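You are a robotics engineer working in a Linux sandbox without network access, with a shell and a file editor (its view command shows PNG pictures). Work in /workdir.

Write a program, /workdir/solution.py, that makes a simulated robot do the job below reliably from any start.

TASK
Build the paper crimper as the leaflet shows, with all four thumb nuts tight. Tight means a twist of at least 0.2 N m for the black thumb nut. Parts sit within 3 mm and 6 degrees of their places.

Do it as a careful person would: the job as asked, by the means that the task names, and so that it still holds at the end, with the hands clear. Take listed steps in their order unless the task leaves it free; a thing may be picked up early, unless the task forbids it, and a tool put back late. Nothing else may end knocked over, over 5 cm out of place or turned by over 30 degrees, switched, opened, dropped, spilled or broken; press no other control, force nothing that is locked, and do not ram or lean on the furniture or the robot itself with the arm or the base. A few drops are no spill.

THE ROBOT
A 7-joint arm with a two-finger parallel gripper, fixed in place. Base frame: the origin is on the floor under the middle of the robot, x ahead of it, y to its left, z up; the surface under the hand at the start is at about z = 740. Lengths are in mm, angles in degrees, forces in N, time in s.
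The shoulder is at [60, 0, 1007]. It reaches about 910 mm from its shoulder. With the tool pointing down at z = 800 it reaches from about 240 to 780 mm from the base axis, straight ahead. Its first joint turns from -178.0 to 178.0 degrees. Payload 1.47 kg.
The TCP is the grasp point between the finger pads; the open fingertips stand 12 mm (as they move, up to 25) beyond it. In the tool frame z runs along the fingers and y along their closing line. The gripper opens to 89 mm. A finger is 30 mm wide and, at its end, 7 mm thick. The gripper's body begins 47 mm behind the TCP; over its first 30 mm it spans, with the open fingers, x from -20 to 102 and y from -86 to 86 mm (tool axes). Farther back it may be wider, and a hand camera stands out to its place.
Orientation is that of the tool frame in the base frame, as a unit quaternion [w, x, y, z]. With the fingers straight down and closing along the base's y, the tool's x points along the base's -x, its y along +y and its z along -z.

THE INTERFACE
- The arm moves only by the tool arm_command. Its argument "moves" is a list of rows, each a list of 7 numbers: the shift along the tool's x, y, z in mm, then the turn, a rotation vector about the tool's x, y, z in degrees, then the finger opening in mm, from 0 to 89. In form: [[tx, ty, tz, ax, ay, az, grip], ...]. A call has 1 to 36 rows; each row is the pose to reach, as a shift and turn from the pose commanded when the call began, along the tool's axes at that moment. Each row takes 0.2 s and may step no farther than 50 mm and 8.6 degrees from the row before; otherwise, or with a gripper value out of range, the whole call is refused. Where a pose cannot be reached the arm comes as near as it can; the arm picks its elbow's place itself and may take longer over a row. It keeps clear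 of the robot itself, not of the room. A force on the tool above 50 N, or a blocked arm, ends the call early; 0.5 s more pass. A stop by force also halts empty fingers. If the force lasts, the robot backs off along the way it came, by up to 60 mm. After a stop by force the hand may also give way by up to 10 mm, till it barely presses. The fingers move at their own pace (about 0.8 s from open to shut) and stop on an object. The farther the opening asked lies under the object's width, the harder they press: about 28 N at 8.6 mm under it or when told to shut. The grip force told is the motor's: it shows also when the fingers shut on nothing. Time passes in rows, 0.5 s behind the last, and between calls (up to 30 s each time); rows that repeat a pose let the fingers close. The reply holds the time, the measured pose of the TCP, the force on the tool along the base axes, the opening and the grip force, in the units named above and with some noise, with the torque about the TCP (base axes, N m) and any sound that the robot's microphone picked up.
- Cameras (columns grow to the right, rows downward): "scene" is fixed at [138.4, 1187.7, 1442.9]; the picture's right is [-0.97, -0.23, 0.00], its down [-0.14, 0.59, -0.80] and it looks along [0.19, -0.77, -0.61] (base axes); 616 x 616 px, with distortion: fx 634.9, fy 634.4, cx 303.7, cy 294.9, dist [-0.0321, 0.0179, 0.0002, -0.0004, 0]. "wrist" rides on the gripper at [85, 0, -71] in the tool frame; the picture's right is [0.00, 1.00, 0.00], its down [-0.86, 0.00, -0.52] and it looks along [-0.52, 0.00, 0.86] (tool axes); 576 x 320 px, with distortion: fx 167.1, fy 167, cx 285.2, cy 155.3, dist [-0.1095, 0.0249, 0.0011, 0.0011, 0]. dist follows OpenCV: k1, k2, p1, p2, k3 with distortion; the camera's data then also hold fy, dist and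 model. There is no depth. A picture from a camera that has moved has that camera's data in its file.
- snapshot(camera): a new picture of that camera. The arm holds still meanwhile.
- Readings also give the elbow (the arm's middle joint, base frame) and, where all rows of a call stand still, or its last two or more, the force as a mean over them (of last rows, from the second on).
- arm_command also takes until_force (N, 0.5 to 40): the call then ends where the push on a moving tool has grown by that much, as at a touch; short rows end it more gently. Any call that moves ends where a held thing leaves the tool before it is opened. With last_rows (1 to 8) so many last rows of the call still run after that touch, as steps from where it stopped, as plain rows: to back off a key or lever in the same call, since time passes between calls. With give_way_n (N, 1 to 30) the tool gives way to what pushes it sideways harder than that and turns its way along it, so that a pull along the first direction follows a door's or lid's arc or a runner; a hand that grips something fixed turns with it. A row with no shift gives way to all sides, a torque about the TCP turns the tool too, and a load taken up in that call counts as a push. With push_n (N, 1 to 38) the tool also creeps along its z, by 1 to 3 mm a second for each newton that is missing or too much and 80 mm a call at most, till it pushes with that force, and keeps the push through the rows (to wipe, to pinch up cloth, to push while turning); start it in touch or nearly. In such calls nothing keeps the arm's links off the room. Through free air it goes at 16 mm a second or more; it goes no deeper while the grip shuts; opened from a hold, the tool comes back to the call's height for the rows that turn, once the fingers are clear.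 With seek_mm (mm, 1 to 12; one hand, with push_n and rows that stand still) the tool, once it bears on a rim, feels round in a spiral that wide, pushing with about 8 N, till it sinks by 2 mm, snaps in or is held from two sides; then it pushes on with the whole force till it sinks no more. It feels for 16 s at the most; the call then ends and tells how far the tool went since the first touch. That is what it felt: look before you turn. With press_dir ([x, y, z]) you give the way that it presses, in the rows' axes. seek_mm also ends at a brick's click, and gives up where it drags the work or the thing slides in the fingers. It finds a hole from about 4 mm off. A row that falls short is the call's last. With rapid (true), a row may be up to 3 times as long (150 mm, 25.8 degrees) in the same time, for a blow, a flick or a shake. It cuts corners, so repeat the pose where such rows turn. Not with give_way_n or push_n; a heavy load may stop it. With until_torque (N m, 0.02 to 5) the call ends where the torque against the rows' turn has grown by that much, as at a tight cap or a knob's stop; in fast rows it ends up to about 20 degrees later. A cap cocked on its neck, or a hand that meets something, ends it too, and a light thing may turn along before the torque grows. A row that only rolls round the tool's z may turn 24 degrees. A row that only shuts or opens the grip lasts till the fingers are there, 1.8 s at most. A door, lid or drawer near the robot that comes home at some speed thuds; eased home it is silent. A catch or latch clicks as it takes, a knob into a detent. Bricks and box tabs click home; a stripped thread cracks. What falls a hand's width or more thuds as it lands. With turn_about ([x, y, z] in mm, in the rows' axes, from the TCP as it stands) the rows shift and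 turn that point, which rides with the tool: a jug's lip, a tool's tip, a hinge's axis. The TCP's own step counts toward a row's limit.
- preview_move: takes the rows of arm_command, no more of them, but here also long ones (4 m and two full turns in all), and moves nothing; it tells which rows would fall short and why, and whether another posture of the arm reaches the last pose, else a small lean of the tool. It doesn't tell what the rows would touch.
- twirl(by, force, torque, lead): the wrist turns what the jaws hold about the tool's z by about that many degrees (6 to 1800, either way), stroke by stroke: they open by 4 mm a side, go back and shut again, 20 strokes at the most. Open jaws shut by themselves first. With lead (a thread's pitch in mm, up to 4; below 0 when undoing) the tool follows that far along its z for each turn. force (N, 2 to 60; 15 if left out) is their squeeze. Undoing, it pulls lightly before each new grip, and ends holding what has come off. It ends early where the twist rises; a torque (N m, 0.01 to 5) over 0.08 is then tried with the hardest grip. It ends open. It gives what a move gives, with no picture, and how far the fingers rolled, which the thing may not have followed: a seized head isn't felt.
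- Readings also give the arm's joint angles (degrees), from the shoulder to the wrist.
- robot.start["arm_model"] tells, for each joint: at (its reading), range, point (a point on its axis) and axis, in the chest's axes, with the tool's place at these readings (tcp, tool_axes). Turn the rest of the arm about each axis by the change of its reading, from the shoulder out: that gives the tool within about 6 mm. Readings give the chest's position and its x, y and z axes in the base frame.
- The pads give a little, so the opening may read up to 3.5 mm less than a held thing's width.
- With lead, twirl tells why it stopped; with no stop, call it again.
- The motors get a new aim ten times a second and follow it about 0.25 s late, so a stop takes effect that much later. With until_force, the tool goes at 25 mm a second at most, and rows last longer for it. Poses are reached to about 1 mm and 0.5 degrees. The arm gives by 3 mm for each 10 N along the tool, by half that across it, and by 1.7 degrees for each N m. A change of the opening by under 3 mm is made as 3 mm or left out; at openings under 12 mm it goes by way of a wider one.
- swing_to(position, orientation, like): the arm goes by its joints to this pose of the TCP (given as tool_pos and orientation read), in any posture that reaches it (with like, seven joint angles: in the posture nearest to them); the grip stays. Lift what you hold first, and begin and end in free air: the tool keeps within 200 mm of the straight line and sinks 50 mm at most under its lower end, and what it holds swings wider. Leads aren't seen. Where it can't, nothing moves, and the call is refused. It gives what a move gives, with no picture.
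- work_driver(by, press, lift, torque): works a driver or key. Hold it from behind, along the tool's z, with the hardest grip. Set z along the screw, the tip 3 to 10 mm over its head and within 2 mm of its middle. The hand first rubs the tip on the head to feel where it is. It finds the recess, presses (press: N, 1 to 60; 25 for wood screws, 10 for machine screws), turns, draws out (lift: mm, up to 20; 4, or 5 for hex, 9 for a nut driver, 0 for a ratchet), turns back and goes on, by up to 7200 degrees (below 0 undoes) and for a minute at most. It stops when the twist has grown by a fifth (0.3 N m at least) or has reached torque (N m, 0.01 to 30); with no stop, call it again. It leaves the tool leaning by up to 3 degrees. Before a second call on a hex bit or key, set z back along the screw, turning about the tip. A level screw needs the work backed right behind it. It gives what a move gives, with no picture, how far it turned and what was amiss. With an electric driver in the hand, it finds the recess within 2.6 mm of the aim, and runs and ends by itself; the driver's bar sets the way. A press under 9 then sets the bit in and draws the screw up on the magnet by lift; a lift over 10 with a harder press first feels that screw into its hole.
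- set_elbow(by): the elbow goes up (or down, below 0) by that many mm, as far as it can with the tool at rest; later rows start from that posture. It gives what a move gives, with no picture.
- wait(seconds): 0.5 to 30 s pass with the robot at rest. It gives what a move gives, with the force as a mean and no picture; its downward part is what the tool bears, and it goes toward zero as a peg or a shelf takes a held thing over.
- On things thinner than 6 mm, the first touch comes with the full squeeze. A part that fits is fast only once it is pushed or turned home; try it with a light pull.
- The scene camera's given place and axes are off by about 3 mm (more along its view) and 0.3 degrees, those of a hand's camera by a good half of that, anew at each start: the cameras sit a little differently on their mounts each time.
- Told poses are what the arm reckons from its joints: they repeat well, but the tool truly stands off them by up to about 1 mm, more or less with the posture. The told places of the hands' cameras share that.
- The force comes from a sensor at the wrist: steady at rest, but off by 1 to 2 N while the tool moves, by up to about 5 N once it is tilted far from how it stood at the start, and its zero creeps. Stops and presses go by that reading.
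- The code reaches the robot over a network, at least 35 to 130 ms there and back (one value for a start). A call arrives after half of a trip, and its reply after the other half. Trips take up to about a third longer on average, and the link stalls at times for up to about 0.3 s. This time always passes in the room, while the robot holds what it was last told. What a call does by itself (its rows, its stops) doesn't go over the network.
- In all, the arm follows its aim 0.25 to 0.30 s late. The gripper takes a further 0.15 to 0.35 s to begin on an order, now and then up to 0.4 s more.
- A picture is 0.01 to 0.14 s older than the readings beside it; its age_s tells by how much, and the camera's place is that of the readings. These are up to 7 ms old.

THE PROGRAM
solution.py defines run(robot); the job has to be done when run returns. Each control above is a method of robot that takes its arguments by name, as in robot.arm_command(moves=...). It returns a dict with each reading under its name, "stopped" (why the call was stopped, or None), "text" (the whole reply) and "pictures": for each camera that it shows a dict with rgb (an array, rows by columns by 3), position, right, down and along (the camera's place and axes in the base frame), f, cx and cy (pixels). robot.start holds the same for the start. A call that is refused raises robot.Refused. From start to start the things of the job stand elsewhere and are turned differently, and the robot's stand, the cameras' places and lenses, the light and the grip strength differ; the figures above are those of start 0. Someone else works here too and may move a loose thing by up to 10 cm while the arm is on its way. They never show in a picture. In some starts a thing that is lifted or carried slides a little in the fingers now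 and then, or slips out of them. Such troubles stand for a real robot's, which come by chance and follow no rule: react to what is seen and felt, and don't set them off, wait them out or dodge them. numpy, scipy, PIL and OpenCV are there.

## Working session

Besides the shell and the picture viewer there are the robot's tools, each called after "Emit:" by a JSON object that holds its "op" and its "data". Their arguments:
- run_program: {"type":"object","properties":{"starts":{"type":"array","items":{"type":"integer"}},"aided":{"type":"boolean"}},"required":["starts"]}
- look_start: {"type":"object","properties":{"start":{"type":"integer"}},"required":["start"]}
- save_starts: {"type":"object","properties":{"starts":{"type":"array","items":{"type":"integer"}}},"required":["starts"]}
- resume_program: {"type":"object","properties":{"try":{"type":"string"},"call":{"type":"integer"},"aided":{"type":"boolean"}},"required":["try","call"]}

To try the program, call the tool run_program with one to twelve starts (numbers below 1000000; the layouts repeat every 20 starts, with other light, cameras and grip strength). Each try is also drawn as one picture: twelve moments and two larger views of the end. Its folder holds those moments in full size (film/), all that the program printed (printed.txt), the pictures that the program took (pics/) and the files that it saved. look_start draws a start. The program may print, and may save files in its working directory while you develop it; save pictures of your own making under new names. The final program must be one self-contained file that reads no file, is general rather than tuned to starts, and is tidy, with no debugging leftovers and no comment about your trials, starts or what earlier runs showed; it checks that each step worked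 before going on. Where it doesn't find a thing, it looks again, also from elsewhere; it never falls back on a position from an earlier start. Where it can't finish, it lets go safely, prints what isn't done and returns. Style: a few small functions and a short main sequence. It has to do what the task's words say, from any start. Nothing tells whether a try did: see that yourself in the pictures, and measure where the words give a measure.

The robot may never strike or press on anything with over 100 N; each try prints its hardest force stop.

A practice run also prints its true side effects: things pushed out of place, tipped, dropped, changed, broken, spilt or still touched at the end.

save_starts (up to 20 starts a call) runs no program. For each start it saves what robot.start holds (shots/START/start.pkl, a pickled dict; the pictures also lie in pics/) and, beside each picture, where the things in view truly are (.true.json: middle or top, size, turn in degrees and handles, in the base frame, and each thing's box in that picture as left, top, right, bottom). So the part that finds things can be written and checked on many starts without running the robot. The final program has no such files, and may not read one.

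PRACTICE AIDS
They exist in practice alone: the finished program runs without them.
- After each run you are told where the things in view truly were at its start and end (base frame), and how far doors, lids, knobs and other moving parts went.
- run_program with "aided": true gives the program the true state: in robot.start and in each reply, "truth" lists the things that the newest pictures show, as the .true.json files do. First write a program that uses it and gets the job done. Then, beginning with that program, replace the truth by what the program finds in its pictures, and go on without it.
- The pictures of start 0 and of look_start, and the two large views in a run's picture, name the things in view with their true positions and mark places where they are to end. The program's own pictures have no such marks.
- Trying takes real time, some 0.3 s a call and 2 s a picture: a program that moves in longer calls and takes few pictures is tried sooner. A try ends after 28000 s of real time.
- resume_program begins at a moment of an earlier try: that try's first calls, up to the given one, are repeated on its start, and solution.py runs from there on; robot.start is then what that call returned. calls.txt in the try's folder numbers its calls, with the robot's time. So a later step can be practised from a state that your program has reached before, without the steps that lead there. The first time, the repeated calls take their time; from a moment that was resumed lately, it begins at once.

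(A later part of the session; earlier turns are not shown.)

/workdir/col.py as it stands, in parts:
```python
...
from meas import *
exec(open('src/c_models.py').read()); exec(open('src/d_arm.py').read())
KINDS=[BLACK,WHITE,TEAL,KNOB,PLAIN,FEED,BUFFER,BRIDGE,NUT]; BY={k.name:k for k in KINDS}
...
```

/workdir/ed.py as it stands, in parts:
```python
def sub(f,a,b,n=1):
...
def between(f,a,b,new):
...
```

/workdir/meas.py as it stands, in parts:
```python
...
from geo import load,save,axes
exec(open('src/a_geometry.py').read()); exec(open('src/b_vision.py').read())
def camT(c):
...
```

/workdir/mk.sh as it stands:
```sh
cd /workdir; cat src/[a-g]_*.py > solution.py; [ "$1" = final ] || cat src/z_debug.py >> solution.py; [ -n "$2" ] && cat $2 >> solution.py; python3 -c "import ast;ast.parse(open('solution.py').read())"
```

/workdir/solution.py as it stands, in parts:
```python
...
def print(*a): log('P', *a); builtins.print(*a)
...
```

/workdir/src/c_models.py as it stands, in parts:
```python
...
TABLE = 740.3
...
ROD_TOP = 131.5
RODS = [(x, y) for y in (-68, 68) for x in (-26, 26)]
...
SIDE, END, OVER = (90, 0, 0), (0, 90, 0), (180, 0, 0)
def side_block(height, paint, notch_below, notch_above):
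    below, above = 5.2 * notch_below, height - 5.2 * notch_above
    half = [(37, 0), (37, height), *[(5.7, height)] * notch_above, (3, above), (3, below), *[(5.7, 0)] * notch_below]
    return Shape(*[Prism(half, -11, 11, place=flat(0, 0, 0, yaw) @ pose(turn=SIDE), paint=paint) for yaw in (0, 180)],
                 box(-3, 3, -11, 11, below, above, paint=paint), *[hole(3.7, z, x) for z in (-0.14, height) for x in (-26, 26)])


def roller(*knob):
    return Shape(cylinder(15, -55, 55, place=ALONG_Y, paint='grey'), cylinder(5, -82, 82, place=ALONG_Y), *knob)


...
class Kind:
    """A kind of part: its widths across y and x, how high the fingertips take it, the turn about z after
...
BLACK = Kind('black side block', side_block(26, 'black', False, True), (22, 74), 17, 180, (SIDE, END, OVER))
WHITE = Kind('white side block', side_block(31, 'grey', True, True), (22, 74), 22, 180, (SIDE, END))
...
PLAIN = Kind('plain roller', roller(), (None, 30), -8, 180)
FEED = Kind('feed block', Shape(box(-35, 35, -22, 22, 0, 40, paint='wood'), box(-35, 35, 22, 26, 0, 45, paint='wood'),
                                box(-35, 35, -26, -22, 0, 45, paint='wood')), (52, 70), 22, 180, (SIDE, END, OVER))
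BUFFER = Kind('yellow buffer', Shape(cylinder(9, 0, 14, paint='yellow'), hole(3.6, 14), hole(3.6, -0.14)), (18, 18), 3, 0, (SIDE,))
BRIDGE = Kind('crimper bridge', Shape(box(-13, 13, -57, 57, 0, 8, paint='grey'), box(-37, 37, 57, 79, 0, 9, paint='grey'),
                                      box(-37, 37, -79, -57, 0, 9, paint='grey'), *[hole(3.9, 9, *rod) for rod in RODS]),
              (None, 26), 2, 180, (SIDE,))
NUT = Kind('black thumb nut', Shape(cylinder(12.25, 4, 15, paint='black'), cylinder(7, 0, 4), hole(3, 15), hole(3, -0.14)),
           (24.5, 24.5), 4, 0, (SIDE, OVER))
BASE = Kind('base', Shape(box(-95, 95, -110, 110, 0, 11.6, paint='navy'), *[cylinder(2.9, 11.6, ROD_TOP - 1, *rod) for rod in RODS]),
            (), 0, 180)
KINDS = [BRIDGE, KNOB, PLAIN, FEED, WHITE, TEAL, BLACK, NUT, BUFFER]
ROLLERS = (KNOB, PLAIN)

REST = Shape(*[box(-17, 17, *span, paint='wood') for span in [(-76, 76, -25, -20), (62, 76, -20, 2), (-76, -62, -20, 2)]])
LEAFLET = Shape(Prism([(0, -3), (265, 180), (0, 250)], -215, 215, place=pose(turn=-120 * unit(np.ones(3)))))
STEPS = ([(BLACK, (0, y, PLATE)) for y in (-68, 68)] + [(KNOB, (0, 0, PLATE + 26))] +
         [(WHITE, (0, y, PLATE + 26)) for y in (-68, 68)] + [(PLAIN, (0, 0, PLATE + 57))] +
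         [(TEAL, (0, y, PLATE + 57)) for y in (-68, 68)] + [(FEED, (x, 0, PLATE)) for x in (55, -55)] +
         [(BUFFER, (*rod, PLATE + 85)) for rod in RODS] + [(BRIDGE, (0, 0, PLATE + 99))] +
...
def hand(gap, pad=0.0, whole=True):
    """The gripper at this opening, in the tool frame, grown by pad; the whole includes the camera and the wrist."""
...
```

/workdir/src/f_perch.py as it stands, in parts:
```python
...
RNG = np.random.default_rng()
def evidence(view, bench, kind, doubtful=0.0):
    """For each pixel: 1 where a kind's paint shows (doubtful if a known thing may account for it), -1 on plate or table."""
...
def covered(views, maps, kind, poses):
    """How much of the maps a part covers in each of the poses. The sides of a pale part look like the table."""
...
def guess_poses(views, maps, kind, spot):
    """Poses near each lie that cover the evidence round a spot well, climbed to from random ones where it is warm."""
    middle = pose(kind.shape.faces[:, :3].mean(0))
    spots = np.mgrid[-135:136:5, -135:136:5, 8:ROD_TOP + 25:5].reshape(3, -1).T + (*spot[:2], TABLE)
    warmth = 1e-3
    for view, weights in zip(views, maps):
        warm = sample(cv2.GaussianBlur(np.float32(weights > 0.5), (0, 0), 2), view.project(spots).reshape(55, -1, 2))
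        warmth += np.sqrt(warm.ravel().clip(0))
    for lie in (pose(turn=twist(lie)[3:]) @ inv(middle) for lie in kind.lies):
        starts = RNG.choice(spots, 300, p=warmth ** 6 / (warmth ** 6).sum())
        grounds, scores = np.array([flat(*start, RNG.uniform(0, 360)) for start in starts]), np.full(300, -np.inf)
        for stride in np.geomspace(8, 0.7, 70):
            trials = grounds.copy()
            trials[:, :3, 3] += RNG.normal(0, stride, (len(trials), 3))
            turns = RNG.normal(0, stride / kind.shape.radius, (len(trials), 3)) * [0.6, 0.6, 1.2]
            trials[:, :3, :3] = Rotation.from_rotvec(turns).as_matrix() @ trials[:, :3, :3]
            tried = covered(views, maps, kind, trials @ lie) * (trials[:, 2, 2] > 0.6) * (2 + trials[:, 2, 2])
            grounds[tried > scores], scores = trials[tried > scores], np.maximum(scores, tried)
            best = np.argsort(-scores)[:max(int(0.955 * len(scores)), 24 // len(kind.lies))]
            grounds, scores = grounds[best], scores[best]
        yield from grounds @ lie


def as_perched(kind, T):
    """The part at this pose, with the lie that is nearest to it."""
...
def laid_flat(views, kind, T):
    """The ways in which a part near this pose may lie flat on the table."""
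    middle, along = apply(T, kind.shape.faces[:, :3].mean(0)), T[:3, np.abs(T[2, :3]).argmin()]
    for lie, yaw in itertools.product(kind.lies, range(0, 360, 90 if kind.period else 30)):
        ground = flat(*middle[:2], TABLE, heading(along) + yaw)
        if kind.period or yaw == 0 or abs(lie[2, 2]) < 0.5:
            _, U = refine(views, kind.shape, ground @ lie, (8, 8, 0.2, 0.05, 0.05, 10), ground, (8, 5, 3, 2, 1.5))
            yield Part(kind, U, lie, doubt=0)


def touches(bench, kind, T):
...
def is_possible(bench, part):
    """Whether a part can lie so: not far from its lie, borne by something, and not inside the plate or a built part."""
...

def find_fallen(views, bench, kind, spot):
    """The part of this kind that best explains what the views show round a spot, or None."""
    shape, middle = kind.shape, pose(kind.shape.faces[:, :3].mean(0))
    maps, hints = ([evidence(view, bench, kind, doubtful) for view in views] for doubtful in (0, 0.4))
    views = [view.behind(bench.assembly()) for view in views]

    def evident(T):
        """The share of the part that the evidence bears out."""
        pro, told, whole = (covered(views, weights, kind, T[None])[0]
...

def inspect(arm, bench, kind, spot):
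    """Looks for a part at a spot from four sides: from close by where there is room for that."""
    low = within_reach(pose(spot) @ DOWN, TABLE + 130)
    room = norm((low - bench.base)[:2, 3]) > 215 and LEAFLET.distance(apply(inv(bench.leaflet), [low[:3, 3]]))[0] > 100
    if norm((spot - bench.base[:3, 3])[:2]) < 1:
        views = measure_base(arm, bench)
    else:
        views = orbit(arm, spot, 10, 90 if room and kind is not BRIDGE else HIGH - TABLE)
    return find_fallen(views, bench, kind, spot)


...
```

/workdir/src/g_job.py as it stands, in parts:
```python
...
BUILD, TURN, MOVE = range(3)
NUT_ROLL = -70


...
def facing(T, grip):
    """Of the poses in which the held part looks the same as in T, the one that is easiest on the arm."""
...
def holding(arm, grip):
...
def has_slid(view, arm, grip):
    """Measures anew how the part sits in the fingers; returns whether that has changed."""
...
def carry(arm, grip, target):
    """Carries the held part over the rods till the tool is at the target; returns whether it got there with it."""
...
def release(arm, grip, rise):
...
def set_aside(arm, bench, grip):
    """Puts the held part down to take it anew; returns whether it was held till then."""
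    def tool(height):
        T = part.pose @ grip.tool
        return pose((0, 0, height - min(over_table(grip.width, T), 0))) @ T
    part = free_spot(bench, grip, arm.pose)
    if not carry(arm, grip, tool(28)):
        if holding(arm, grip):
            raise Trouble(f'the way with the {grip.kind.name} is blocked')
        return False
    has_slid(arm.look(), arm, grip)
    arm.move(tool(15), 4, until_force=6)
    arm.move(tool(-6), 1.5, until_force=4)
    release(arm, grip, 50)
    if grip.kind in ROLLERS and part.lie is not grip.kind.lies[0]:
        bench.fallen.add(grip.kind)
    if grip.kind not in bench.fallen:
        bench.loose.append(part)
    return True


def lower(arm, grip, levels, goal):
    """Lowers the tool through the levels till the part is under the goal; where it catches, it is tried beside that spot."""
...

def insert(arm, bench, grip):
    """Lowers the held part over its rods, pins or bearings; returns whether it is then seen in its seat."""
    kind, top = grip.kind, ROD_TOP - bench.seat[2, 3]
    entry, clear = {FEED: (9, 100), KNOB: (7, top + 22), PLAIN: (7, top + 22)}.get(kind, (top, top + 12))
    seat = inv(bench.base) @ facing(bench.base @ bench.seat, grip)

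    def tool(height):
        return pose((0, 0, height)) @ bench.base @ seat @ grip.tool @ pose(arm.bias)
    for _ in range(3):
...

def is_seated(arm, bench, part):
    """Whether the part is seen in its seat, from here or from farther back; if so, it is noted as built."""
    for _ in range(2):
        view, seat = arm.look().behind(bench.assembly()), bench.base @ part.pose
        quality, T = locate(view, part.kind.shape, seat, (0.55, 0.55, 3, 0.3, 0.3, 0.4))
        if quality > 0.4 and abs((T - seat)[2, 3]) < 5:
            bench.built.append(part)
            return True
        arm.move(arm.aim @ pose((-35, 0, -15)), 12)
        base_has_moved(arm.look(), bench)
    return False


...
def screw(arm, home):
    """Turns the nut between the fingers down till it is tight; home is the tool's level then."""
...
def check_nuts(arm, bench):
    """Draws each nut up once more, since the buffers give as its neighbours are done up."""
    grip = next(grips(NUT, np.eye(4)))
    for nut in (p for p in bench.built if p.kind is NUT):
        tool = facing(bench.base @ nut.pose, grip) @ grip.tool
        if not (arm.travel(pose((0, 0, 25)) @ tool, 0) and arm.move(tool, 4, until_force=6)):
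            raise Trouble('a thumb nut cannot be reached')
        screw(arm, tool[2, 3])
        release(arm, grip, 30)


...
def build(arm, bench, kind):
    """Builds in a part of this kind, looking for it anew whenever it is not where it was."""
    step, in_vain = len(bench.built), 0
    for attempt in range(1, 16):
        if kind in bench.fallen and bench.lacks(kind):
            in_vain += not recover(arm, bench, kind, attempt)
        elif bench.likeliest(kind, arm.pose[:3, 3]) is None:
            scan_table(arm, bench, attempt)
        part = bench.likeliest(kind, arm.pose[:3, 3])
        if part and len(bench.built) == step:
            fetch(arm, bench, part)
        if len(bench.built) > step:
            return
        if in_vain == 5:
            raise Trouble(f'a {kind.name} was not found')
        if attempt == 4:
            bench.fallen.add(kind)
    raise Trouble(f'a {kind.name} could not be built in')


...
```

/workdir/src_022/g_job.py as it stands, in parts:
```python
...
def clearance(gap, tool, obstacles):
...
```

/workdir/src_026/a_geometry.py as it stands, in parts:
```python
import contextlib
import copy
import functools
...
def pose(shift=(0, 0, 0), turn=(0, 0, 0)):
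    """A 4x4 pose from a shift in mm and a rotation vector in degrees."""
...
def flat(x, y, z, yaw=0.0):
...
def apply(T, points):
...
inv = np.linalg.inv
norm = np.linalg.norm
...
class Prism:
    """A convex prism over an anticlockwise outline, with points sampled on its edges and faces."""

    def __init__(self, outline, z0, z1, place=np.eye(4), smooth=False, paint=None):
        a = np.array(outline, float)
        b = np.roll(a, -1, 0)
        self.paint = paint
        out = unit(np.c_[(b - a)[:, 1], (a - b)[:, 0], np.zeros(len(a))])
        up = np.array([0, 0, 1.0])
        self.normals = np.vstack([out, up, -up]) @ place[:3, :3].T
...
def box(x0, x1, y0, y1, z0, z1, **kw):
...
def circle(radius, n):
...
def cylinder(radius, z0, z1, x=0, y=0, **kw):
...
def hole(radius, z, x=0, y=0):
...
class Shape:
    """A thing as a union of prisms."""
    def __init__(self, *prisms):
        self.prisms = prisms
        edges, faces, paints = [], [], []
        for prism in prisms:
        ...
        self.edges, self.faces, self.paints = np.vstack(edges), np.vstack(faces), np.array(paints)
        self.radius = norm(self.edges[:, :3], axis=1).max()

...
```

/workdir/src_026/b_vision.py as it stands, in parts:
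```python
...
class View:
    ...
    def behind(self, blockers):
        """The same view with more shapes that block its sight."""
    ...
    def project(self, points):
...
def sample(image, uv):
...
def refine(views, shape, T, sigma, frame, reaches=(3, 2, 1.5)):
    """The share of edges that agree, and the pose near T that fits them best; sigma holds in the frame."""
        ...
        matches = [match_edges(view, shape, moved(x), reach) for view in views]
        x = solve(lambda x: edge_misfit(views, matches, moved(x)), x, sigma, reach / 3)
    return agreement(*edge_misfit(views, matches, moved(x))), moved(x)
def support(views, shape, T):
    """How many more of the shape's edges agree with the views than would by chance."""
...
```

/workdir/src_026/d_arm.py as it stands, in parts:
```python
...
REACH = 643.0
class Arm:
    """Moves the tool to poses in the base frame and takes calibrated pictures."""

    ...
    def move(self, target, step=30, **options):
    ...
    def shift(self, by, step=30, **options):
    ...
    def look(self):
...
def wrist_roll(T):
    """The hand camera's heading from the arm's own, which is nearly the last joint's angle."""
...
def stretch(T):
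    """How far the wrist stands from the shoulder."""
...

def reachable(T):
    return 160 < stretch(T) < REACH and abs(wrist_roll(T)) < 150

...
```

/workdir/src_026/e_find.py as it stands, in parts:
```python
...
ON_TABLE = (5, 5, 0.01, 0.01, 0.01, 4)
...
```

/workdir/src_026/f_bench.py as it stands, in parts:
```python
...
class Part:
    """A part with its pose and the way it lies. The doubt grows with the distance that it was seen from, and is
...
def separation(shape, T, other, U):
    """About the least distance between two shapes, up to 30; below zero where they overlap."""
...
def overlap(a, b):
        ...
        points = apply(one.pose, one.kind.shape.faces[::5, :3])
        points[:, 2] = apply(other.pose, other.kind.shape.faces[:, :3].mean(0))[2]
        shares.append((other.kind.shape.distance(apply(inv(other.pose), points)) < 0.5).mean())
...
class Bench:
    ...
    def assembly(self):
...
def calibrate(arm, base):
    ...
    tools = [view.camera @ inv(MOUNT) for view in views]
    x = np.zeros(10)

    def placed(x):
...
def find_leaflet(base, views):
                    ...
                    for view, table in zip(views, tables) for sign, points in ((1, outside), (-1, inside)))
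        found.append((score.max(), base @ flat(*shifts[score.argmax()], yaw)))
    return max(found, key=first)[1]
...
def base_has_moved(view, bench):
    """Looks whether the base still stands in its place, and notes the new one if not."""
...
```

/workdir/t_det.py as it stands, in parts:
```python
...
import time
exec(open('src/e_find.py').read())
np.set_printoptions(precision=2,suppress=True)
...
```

View /workdir/view/p.png

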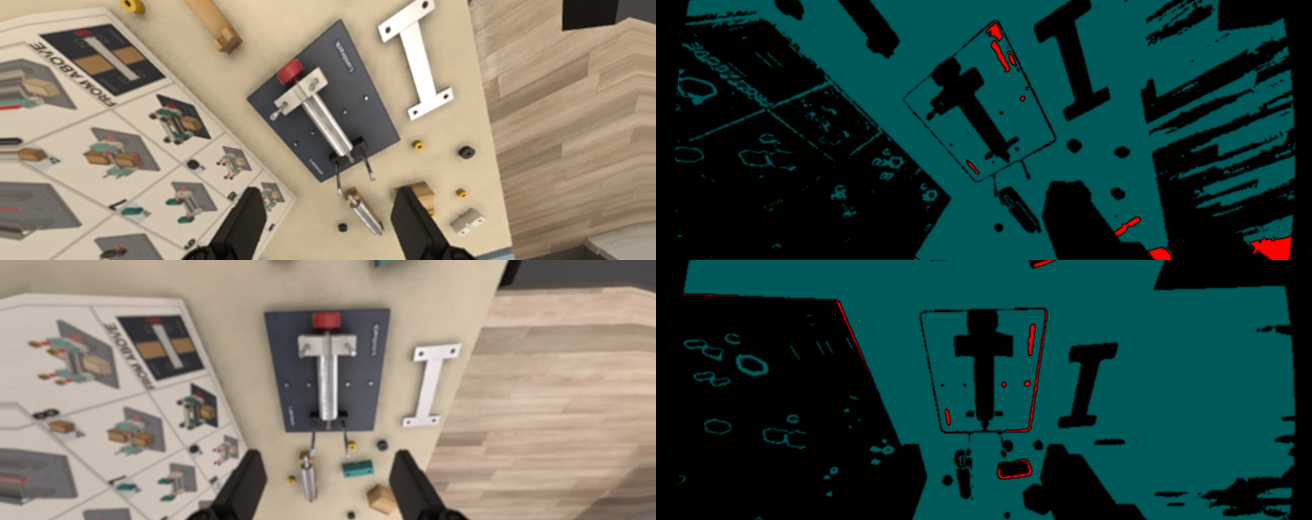

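```bash
cd /workdir && python3 - <<'EOF'
from ed import *
sub('g_job.py','''    if grip.kind not in bench.fallen:
        bench.loose.append(part)''','''    elif grip.use == BUILD or grip.kind not in bench.fallen:
        bench.loose.append(part)''')
sub('g_job.py','if in_vain == 5:','if in_vain == 6:')
EOF
bash mk.sh final; cat > lint.py <<'EOF'
import ast,re,collections
s=open('solution.py').read(); t=ast.parse(s)
names=collections.Counter(re.findall(r'\w+',s))
for n in ast.walk(t):
    if isinstance(n,(ast.FunctionDef,ast.ClassDef)) and names[n.name]<2: print('unused',n.name)
    if isinstance(n,ast.Name) and isinstance(n.ctx,ast.Store) and names[n.id]<2: print('unused',n.id)
    if isinstance(n,ast.Attribute) and isinstance(n.ctx,ast.Store) and names[n.attr]<2: print('unused attr',n.attr)
    if isinstance(n,ast.alias) and names[n.asname or n.name]<2: print('unused import',n.name)
    if isinstance(n,ast.FunctionDef):
        used={x.id for x in ast.walk(n) if isinstance(x,ast.Name) and isinstance(x.ctx,ast.Load)}
        for v in {x.id for x in ast.walk(n) if isinstance(x,ast.Name) and isinstance(x.ctx,ast.Store)}|{a.arg for a in n.args.args}:
            if v not in used and v not in('_','self'): print('unused local',n.name,v)
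        if n.end_lineno-n.lineno>26: print('long',n.name,n.end_lineno-n.lineno+1)
for i,l in enumerate(s.split('\n'),1):
    if len(l)>120: print(i,len(l),l)
print(len(s.split('\n')),'lines',sum(isinstance(n,ast.FunctionDef) for n in ast.walk(t)),'functions')
EOF
python3 lint.py
```

```text
long find_fallen 38
long insert 29
unused run
299 128                  box(-3, 3, -11, 11, below, above, paint=paint), *[hole(3.7, z, x) for z in (-0.14, height) for x in (-26, 26)])
342 131 BUFFER = Kind('yellow buffer', Shape(cylinder(9, 0, 14, paint='yellow'), hole(3.6, 14), hole(3.6, -0.14)), (18, 18), 3, 0, (SIDE,))
343 122 BRIDGE = Kind('crimper bridge', Shape(box(-13, 13, -57, 57, 0, 8, paint='grey'), box(-37, 37, 57, 79, 0, 9, paint='grey'),
344 121                                       box(-37, 37, -79, -57, 0, 9, paint='grey'), *[hole(3.9, 9, *rod) for rod in RODS]),
346 123 NUT = Kind('black thumb nut', Shape(cylinder(12.25, 4, 15, paint='black'), cylinder(7, 0, 4), hole(3, 15), hole(3, -0.14)),
348 133 BASE = Kind('base', Shape(box(-95, 95, -110, 110, 0, 11.6, paint='navy'), *[cylinder(2.9, 11.6, ROD_TOP - 1, *rod) for rod in RODS]),
353 122 REST = Shape(*[box(-17, 17, *span, paint='wood') for span in [(-76, 76, -25, -20), (62, 76, -20, 2), (-76, -62, -20, 2)]])
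543 136              'yellow': plain & (blue < -0.38), 'teal': red < -0.4, 'red': red > 0.4, 'table': ~dark & (np.abs(cool) < 0.075), 'free': 1}
785 123         x = solve(lambda x: edge_misfit(views, matches, placed(x)), x, (20, 20, 0.1, 5, 2, 2, 2, 0.4, 0.4, 0.4), reach / 3)
801 128         score = sum(sign * sample(table, view.project(apply(base, apply(flat(0, 0, 0, yaw), points) + shifts[:, None]))).mean(1)
852 124     quality, T = refine([view.behind(bench.assembly()[1:]) for view in views], BASE.shape, bench.base, ON_TABLE, bench.base)
864 124     """For each pixel: 1 where a kind's paint shows (doubtful if a known thing may account for it), -1 on plate or table."""
884 126     _, _, stats, middles = cv2.connectedComponentsWithStats(cv2.morphologyEx(np.uint8(warm), cv2.MORPH_OPEN, np.ones((4, 4))))
1069 126     ways = [(widths[side // 90 % 2], (lie @ flat(0, 0, 0, side))[:3, 1]) for side in range(0, 360, 90 if kind.period else 15)]
1080 122         for lean, shift, corner in itertools.product((0, 10, -10, 20, -20, 30, -30, 40, 50), {0, off, -off}, (12, 0, -9)):
1105 131     return all(separation(hand(round(gap)), pose((0, 0, up)) @ tool, *obstacle) > room for up in (0, 30) for obstacle in obstacles)
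1114 126         if over_table(grip.width + 12, tool) > 0.5 and reachable(tool) and reachable(pose((0, 0, 35)) @ tool) and not blocked:
1227 121             if (reachable(there) and reachable(pose((0, 0, 60)) @ there) and is_clear(grip.width + 9, there, near, 8) and
1257 125     """Lowers the tool through the levels till the part is under the goal; where it catches, it is tried beside that spot."""
1295 132     heights = np.r_[clear:entry + 6:-4, entry + 4:max(entry - 17, 4):-1.5, entry - 17:stop + 4:-4, stop + 4:(stop or -2.5) - 0.1:-1]
1407 lines 141 functions
```

```bash
cd /workdir && python3 - <<'EOF'
from ed import *
# ---- head
sub('a_geometry.py','import contextlib\n','''"""Builds the paper crimper in the leaflet's order and does up its four thumb nuts.

The parts are found by their paint, and measured by fitting their edges in the hand camera's pictures. Each one is
measured again in the fingers, lowered into its seat by feel and then looked at there. A part that was moved or fell
is looked for anew. Lengths are in mm, angles in degrees, and poses are 4x4 matrices in the robot's base frame.
"""
import contextlib
''')
sub('a_geometry.py','''    """A convex prism over an anticlockwise outline, with points sampled on its edges and faces."""''',
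'''    """A convex prism over an anticlockwise outline, with points sampled on it. A row of edges holds a point, its
    tangent, the normals of the two faces there and whether the edge is smooth; a row of faces a point and a normal."""''')
sub('a_geometry.py','''        self.radius = norm(self.edges[:, :3], axis=1).max()''','''        self.radius, self.middle = norm(self.edges[:, :3], axis=1).max(), pose(self.faces[:, :3].mean(0))''')
# ---- models
between('c_models.py','''    return Shape(*[Prism(half''','''def roller(''','''    ends = [Prism(half, -11, 11, place=flat(0, 0, 0, yaw) @ pose(turn=SIDE), paint=paint) for yaw in (0, 180)]
    holes = [hole(3.7, z, x) for z in (-0.14, height) for x in (-26, 26)]
    return Shape(*ends, box(-3, 3, -11, 11, below, above, paint=paint), *holes)


''')
between('c_models.py','''FEED = Kind(''','''KINDS = ''','''FEED = Kind('feed block',
            Shape(box(-35, 35, -22, 22, 0, 40, paint='wood'), box(-35, 35, 22, 26, 0, 45, paint='wood'),
                  box(-35, 35, -26, -22, 0, 45, paint='wood')),
            (52, 70), 22, 180, (SIDE, END, OVER))
BUFFER = Kind('yellow buffer', Shape(cylinder(9, 0, 14, paint='yellow'), hole(3.6, 14), hole(3.6, -0.14)),
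              (18, 18), 3, 0, (SIDE,))
BRIDGE = Kind('crimper bridge',
              Shape(box(-13, 13, -57, 57, 0, 8, paint='grey'), box(-37, 37, 57, 79, 0, 9, paint='grey'),
                    box(-37, 37, -79, -57, 0, 9, paint='grey'), *[hole(3.9, 9, *rod) for rod in RODS]),
              (None, 26), 2, 180, (SIDE,))
NUT = Kind('black thumb nut',
           Shape(cylinder(12.25, 4, 15, paint='black'), cylinder(7, 0, 4), hole(3, 15), hole(3, -0.14)),
           (24.5, 24.5), 4, 0, (SIDE, OVER))
BASE = Kind('base',
            Shape(box(-95, 95, -110, 110, 0, 11.6, paint='navy'),
                  *[cylinder(2.9, 11.6, ROD_TOP - 1, *rod) for rod in RODS]),
            (), 0, 180)
''')
sub('c_models.py','''REST = Shape(*[box(-17, 17, *span, paint='wood') for span in [(-76, 76, -25, -20), (62, 76, -20, 2), (-76, -62, -20, 2)]])''',
'''REST = Shape(box(-17, 17, -76, 76, -25, -20, paint='wood'), box(-17, 17, 62, 76, -20, 2, paint='wood'),
             box(-17, 17, -76, -62, -20, 2, paint='wood'))''')
sub('e_find.py',''''red': red > 0.4, 'table':''',''''red': red > 0.4,
             'table':''')
# ---- bench
sub('f_bench.py','''    x = np.zeros(10)
''','''    x, sigma = np.zeros(10), (20, 20, 0.1, 5, 2, 2, 2, 0.4, 0.4, 0.4)
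''')
sub('f_bench.py','x, (20, 20, 0.1, 5, 2, 2, 2, 0.4, 0.4, 0.4), reach / 3)','x, sigma, reach / 3)')
between('f_bench.py','''        score = sum(sign''','''        found.append((score.max(), base''','''        score = 0
        for sign, points in ((1, outside), (-1, inside)):
            points = apply(base, apply(flat(0, 0, 0, yaw), points) + shifts[:, None])
            score += sign * sum(sample(table, view.project(points)).mean(1) for view, table in zip(views, tables))
''')
sub('f_bench.py','''    quality, T = refine([view.behind(bench.assembly()[1:]) for view in views], BASE.shape, bench.base, ON_TABLE, bench.base)''',
'''    behind_parts = [view.behind(bench.assembly()[1:]) for view in views]
    quality, T = refine(behind_parts, BASE.shape, bench.base, ON_TABLE, bench.base)''')
sub('f_bench.py','apply(other.pose, other.kind.shape.faces[:, :3].mean(0))[2]','(other.pose @ other.kind.shape.middle)[2, 3]')
# ---- fallen parts
sub('f_perch.py','''    """For each pixel: 1 where a kind's paint shows (doubtful if a known thing may account for it), -1 on plate or table."""''',
'''    """For each pixel: 1 where a kind's paint shows that no known thing accounts for, and -1 on plate or table.
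    Elsewhere it is plus or minus doubtful, by whether the paint shows."""''')
sub('f_perch.py','''    _, _, stats, middles = cv2.connectedComponentsWithStats(cv2.morphologyEx(np.uint8(warm), cv2.MORPH_OPEN, np.ones((4, 4))))''',
'''    patches = cv2.morphologyEx(np.uint8(warm), cv2.MORPH_OPEN, np.ones((4, 4)))
    _, _, stats, middles = cv2.connectedComponentsWithStats(patches)''')
sub('f_perch.py','''    middle = pose(kind.shape.faces[:, :3].mean(0))
    spots = np.mgrid''','''    spots = np.mgrid''')
sub('f_perch.py','''@ inv(middle) for lie in kind.lies)''','''@ inv(kind.shape.middle) for lie in kind.lies)''')
sub('f_perch.py','''apply(T, kind.shape.faces[:, :3].mean(0)), T[:3''','''(T @ kind.shape.middle)[:3, 3], T[:3''')
between('f_perch.py','''def find_fallen''','''def inspect''','''def evident(views, maps, kind, T):
    """The share of a part at this pose that the evidence bears out; zero if that is too little."""
    pro, told, whole = (covered(views, weights, kind, T[None])[0]
                        for weights in (maps, np.abs(maps), [view.covered for view in views]))
    return pro / whole if pro > max(0.4 * told, 0.12 * whole) else 0


def certainty(views, maps, kind, T):
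    return refine(views, kind.shape, T, [0.1] * 6, T)[0] + 0.15 * evident(views, maps, kind, T)


def settle(views, shape, T):
    """The support of the pose near T that fits the edges best, and that pose."""
    for sigma in (4, 2):
        T = refine(views, shape, T, np.repeat([sigma, 2 * sigma], 3), T @ shape.middle)[1]
    return support(views, shape, T), T


def best_pose(views, maps, kind, guesses):
    """The guess that fits best, or None. While none is certain, the better ones are tipped at random and tried anew."""
    ranked = [settle(views, kind.shape, T) for T in guesses if evident(views, maps, kind, T)]
    if not ranked:
        return None
    for _ in range(100):
        ranked.sort(key=first, reverse=True)
        if certainty(views, maps, kind, ranked[0][1]) > 0.75:
            break
        _, T = ranked[min(RNG.geometric(0.4), len(ranked)) - 1]
        pivot = pose(RNG.choice(kind.shape.edges[:, :3]))
        T = T @ pivot @ pose(RNG.normal(0, 1.5, 3), RNG.permutation([RNG.normal(0, 20), 0, 0])) @ inv(pivot)
        if evident(views, maps, kind, T):
            ranked.append(settle(views, kind.shape, T))
    return max(ranked, key=first)[1]


def find_fallen(views, bench, kind, spot):
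    """The part of this kind that best explains what the views show round a spot, or None."""
    maps, hints = ([evidence(view, bench, kind, doubtful) for view in views] for doubtful in (0, 0.4))
    views, shape = [view.behind(bench.assembly()) for view in views], kind.shape
    by_seat = [bench.base @ bench.seat @ flat(*shift, 2, yaw) for *shift, _ in circle(3, 3) for yaw in (-3, 0, 3)]
    best = best_pose(views, maps, kind, [*guess_poses(views, hints, kind, spot), *by_seat])
    if best is None:
        return None
    parts = [as_perched(kind, best)]
    if kind not in ROLLERS:
        rolled = [best @ shape.middle @ pose(turn=(angle, 0, 0)) @ inv(shape.middle) for angle in (90, 180, 270)]
        parts += [*(as_perched(kind, settle(views, shape, T)[1]) for T in rolled), *laid_flat(views, kind, best)]
    trust = 0.8 if touches(bench, kind, best) else 0.4
    part = max((p for p in parts if is_possible(bench, p) and evident(views, maps, kind, p.pose)), default=None,
               key=lambda p: support(views, shape, p.pose) * (trust if p.perched else 1) * p.flatness ** 0.5)
    return part if part and certainty(views, maps, kind, part.pose) > 0.65 else None


''')
# ---- job
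sub('g_job.py','''    ways = [(widths[side // 90 % 2], (lie @ flat(0, 0, 0, side))[:3, 1]) for side in range(0, 360, 90 if kind.period else 15)]''',
'''    ways = [(widths[side // 90 % 2], (lie @ flat(0, 0, 0, side))[:3, 1])
            for side in range(0, 360, 90 if kind.period else 15)]''')
sub('g_job.py','itertools.product((0, 10, -10, 20, -20, 30, -30, 40, 50), {0','itertools.product(LEANS, {0')
sub('g_job.py','NUT_ROLL = -70\n','LEANS = (0, 10, -10, 20, -20, 30, -30, 40, 50)\nNUT_ROLL = -70\n')
sub('g_job.py','''    return all(separation(hand(round(gap)), pose((0, 0, up)) @ tool, *obstacle) > room for up in (0, 30) for obstacle in obstacles)''',
'''    return all(separation(hand(round(gap)), pose((0, 0, up)) @ tool, *obstacle) > room
               for up in (0, 30) for obstacle in obstacles)''')
sub('g_job.py','reachable(tool) and reachable(pose((0, 0, 35)) @ tool) and not blocked','reachable(tool, 35) and not blocked')
sub('g_job.py','reachable(there) and reachable(pose((0, 0, 60)) @ there) and','reachable(there, 60) and')
sub('d_arm.py','''def reachable(T):
    return 160 < stretch(T) < REACH and abs(wrist_roll(T)) < 150''','''def reachable(T, rise=0):
    """Whether the arm reaches the pose, and also one that much higher."""
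    return all(160 < stretch(pose((0, 0, z)) @ T) < REACH for z in (0, rise)) and abs(wrist_roll(T)) < 150''')
sub('g_job.py','''    """Lowers the tool through the levels till the part is under the goal; where it catches, it is tried beside that spot."""''',
'''    """Lowers the tool through the levels till the part is under the goal; where it catches, it is tried nearby."""''')
between('g_job.py','''def insert(''','''def is_seated''','''def clearance(kind, top):
    """The height over its seat from which a part is lowered; top is that of the rods."""
    return 100 if kind is FEED else top + (22 if kind in ROLLERS else 12)


def descent(kind, top, stop):
    """The heights through which a part is lowered, in short steps where it enters and where it lands."""
    entry = 9 if kind is FEED else 7 if kind in ROLLERS else top
    return np.r_[clearance(kind, top):entry + 6:-4, entry + 4:max(entry - 17, 4):-1.5,
                 entry - 17:stop + 4:-4, stop + 4:(stop or -2.5) - 0.1:-1]


def line_up(arm, bench, grip, tool):
    """Brings the part to the pose tool(), following the base; returns whether it still sits well in the fingers."""
    for _ in range(3):
        if not carry(arm, grip, tool()):
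            return False
        view = arm.look()
        if has_slid(view, arm, grip):
            return False
        if not base_has_moved(view, bench):
            break
    return True


def insert(arm, bench, grip):
    """Lowers the held part over its rods, pins or bearings; returns whether it is then seen in its seat.
    Where the gripper's body would meet the rods first, the part slides down the last piece by itself."""
    kind, top = grip.kind, ROD_TOP - bench.seat[2, 3]
    seat, clear = inv(bench.base) @ facing(bench.base @ bench.seat, grip), clearance(kind, top)

    def tool(height=clear):
        return pose((0, 0, height)) @ bench.base @ seat @ grip.tool @ pose(arm.bias)
    if not line_up(arm, bench, grip, tool):
        return False
    arm.move(tool(clear - 6), 3)
    home, floor = tool(0)[2, 3], (bench.base @ seat)[2, 3]
    stop = max(0, TABLE + ROD_TOP - 44 - home) if kind in (BLACK, WHITE) else 0
    if lower(arm, grip, home + descent(kind, top, stop), floor + (7 if kind is NUT else stop + 2)):
        arm.bias = np.clip(arm.bias + 0.4 * (inv(tool(0)) @ arm.aim)[:3, 3] * [1, 1, 0], -1.5, 1.5)
        if kind is NUT:
            screw(arm, tool(0)[2, 3])
    elif holding(arm, grip):
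        arm.shift((0, 0, home + clear - arm.aim[2, 3]), 4, until_force=20)
        return False
    release(arm, grip, max(TABLE + ROD_TOP + 35 - arm.pose[2, 3], 25))
    return is_seated(arm, bench, Part(kind, seat))


''')
sub('g_job.py','''    """Draws each nut up once more, since the buffers give as its neighbours are done up."""''','''    """Draws each nut up once more, in case it eased while its neighbours were done up."""''')
sub('d_arm.py','''    """Moves the tool to poses in the base frame and takes calibrated pictures."""''','''    """Moves the tool to poses in the base frame and takes calibrated pictures. The aim is the pose last asked for,
    and the bias is how far beside their reckoned seats the parts have gone in so far, in the tool's frame."""''')
EOF
bash mk.sh final; python3 lint.py; SEL='78/perch(257|345)|77/perch(184|595)|75/perch(311|861)' OMP_NUM_THREADS=1 python3 t10.py 025 | cut -c1-130
```

```text
long grips 28
unused run
1464 lines 145 functions
75@311 s5 plain  24s [480.0, 340.0, 813.0] UP^ tilt2 q=0.66 cov=0.16 grip=(0, -8) true [([480.0, 341.0, 811.0], 27)]
75@861 s14 crimpe 17s [466.0, 363.0, 841.0] UP^ tilt7 q=0.68 cov=0.61 grip=(0, 0) true [([467.0, 363.0, 840.0], 7)]
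77@184 s1 black  10s [451.0, 262.0, 764.0] SIDE^ tilt91 q=0.61 cov=0.92 grip=(2, 0) true [([450.0, 261.0, 765.0], 90)]
77@595 s5 plain  26s [358.0, 394.0, 754.0] UP^ tilt2 q=0.54 cov=0.82 grip=(2, 26.0) true [([358.0, 393.0, 755.0], 83)]
78@257 s3 white  8s [570.0, 46.0, 789.0] UP^ tilt36 q=0.89 cov=0.79 grip=(0, 0) true [([569.0, 46.0, 789.0], 36)]
78@345 s4 white  12s [570.0, 46.0, 789.0] UP^ tilt36 q=0.91 cov=0.79 grip=(0, 0) true [([569.0, 46.0, 789.0], 36)]
```

```bash
cd /workdir && rm -rf src_028 && cp -r src src_028 && bash mk.sh dbg src/x_drop.py
```

```text
(no output)
```

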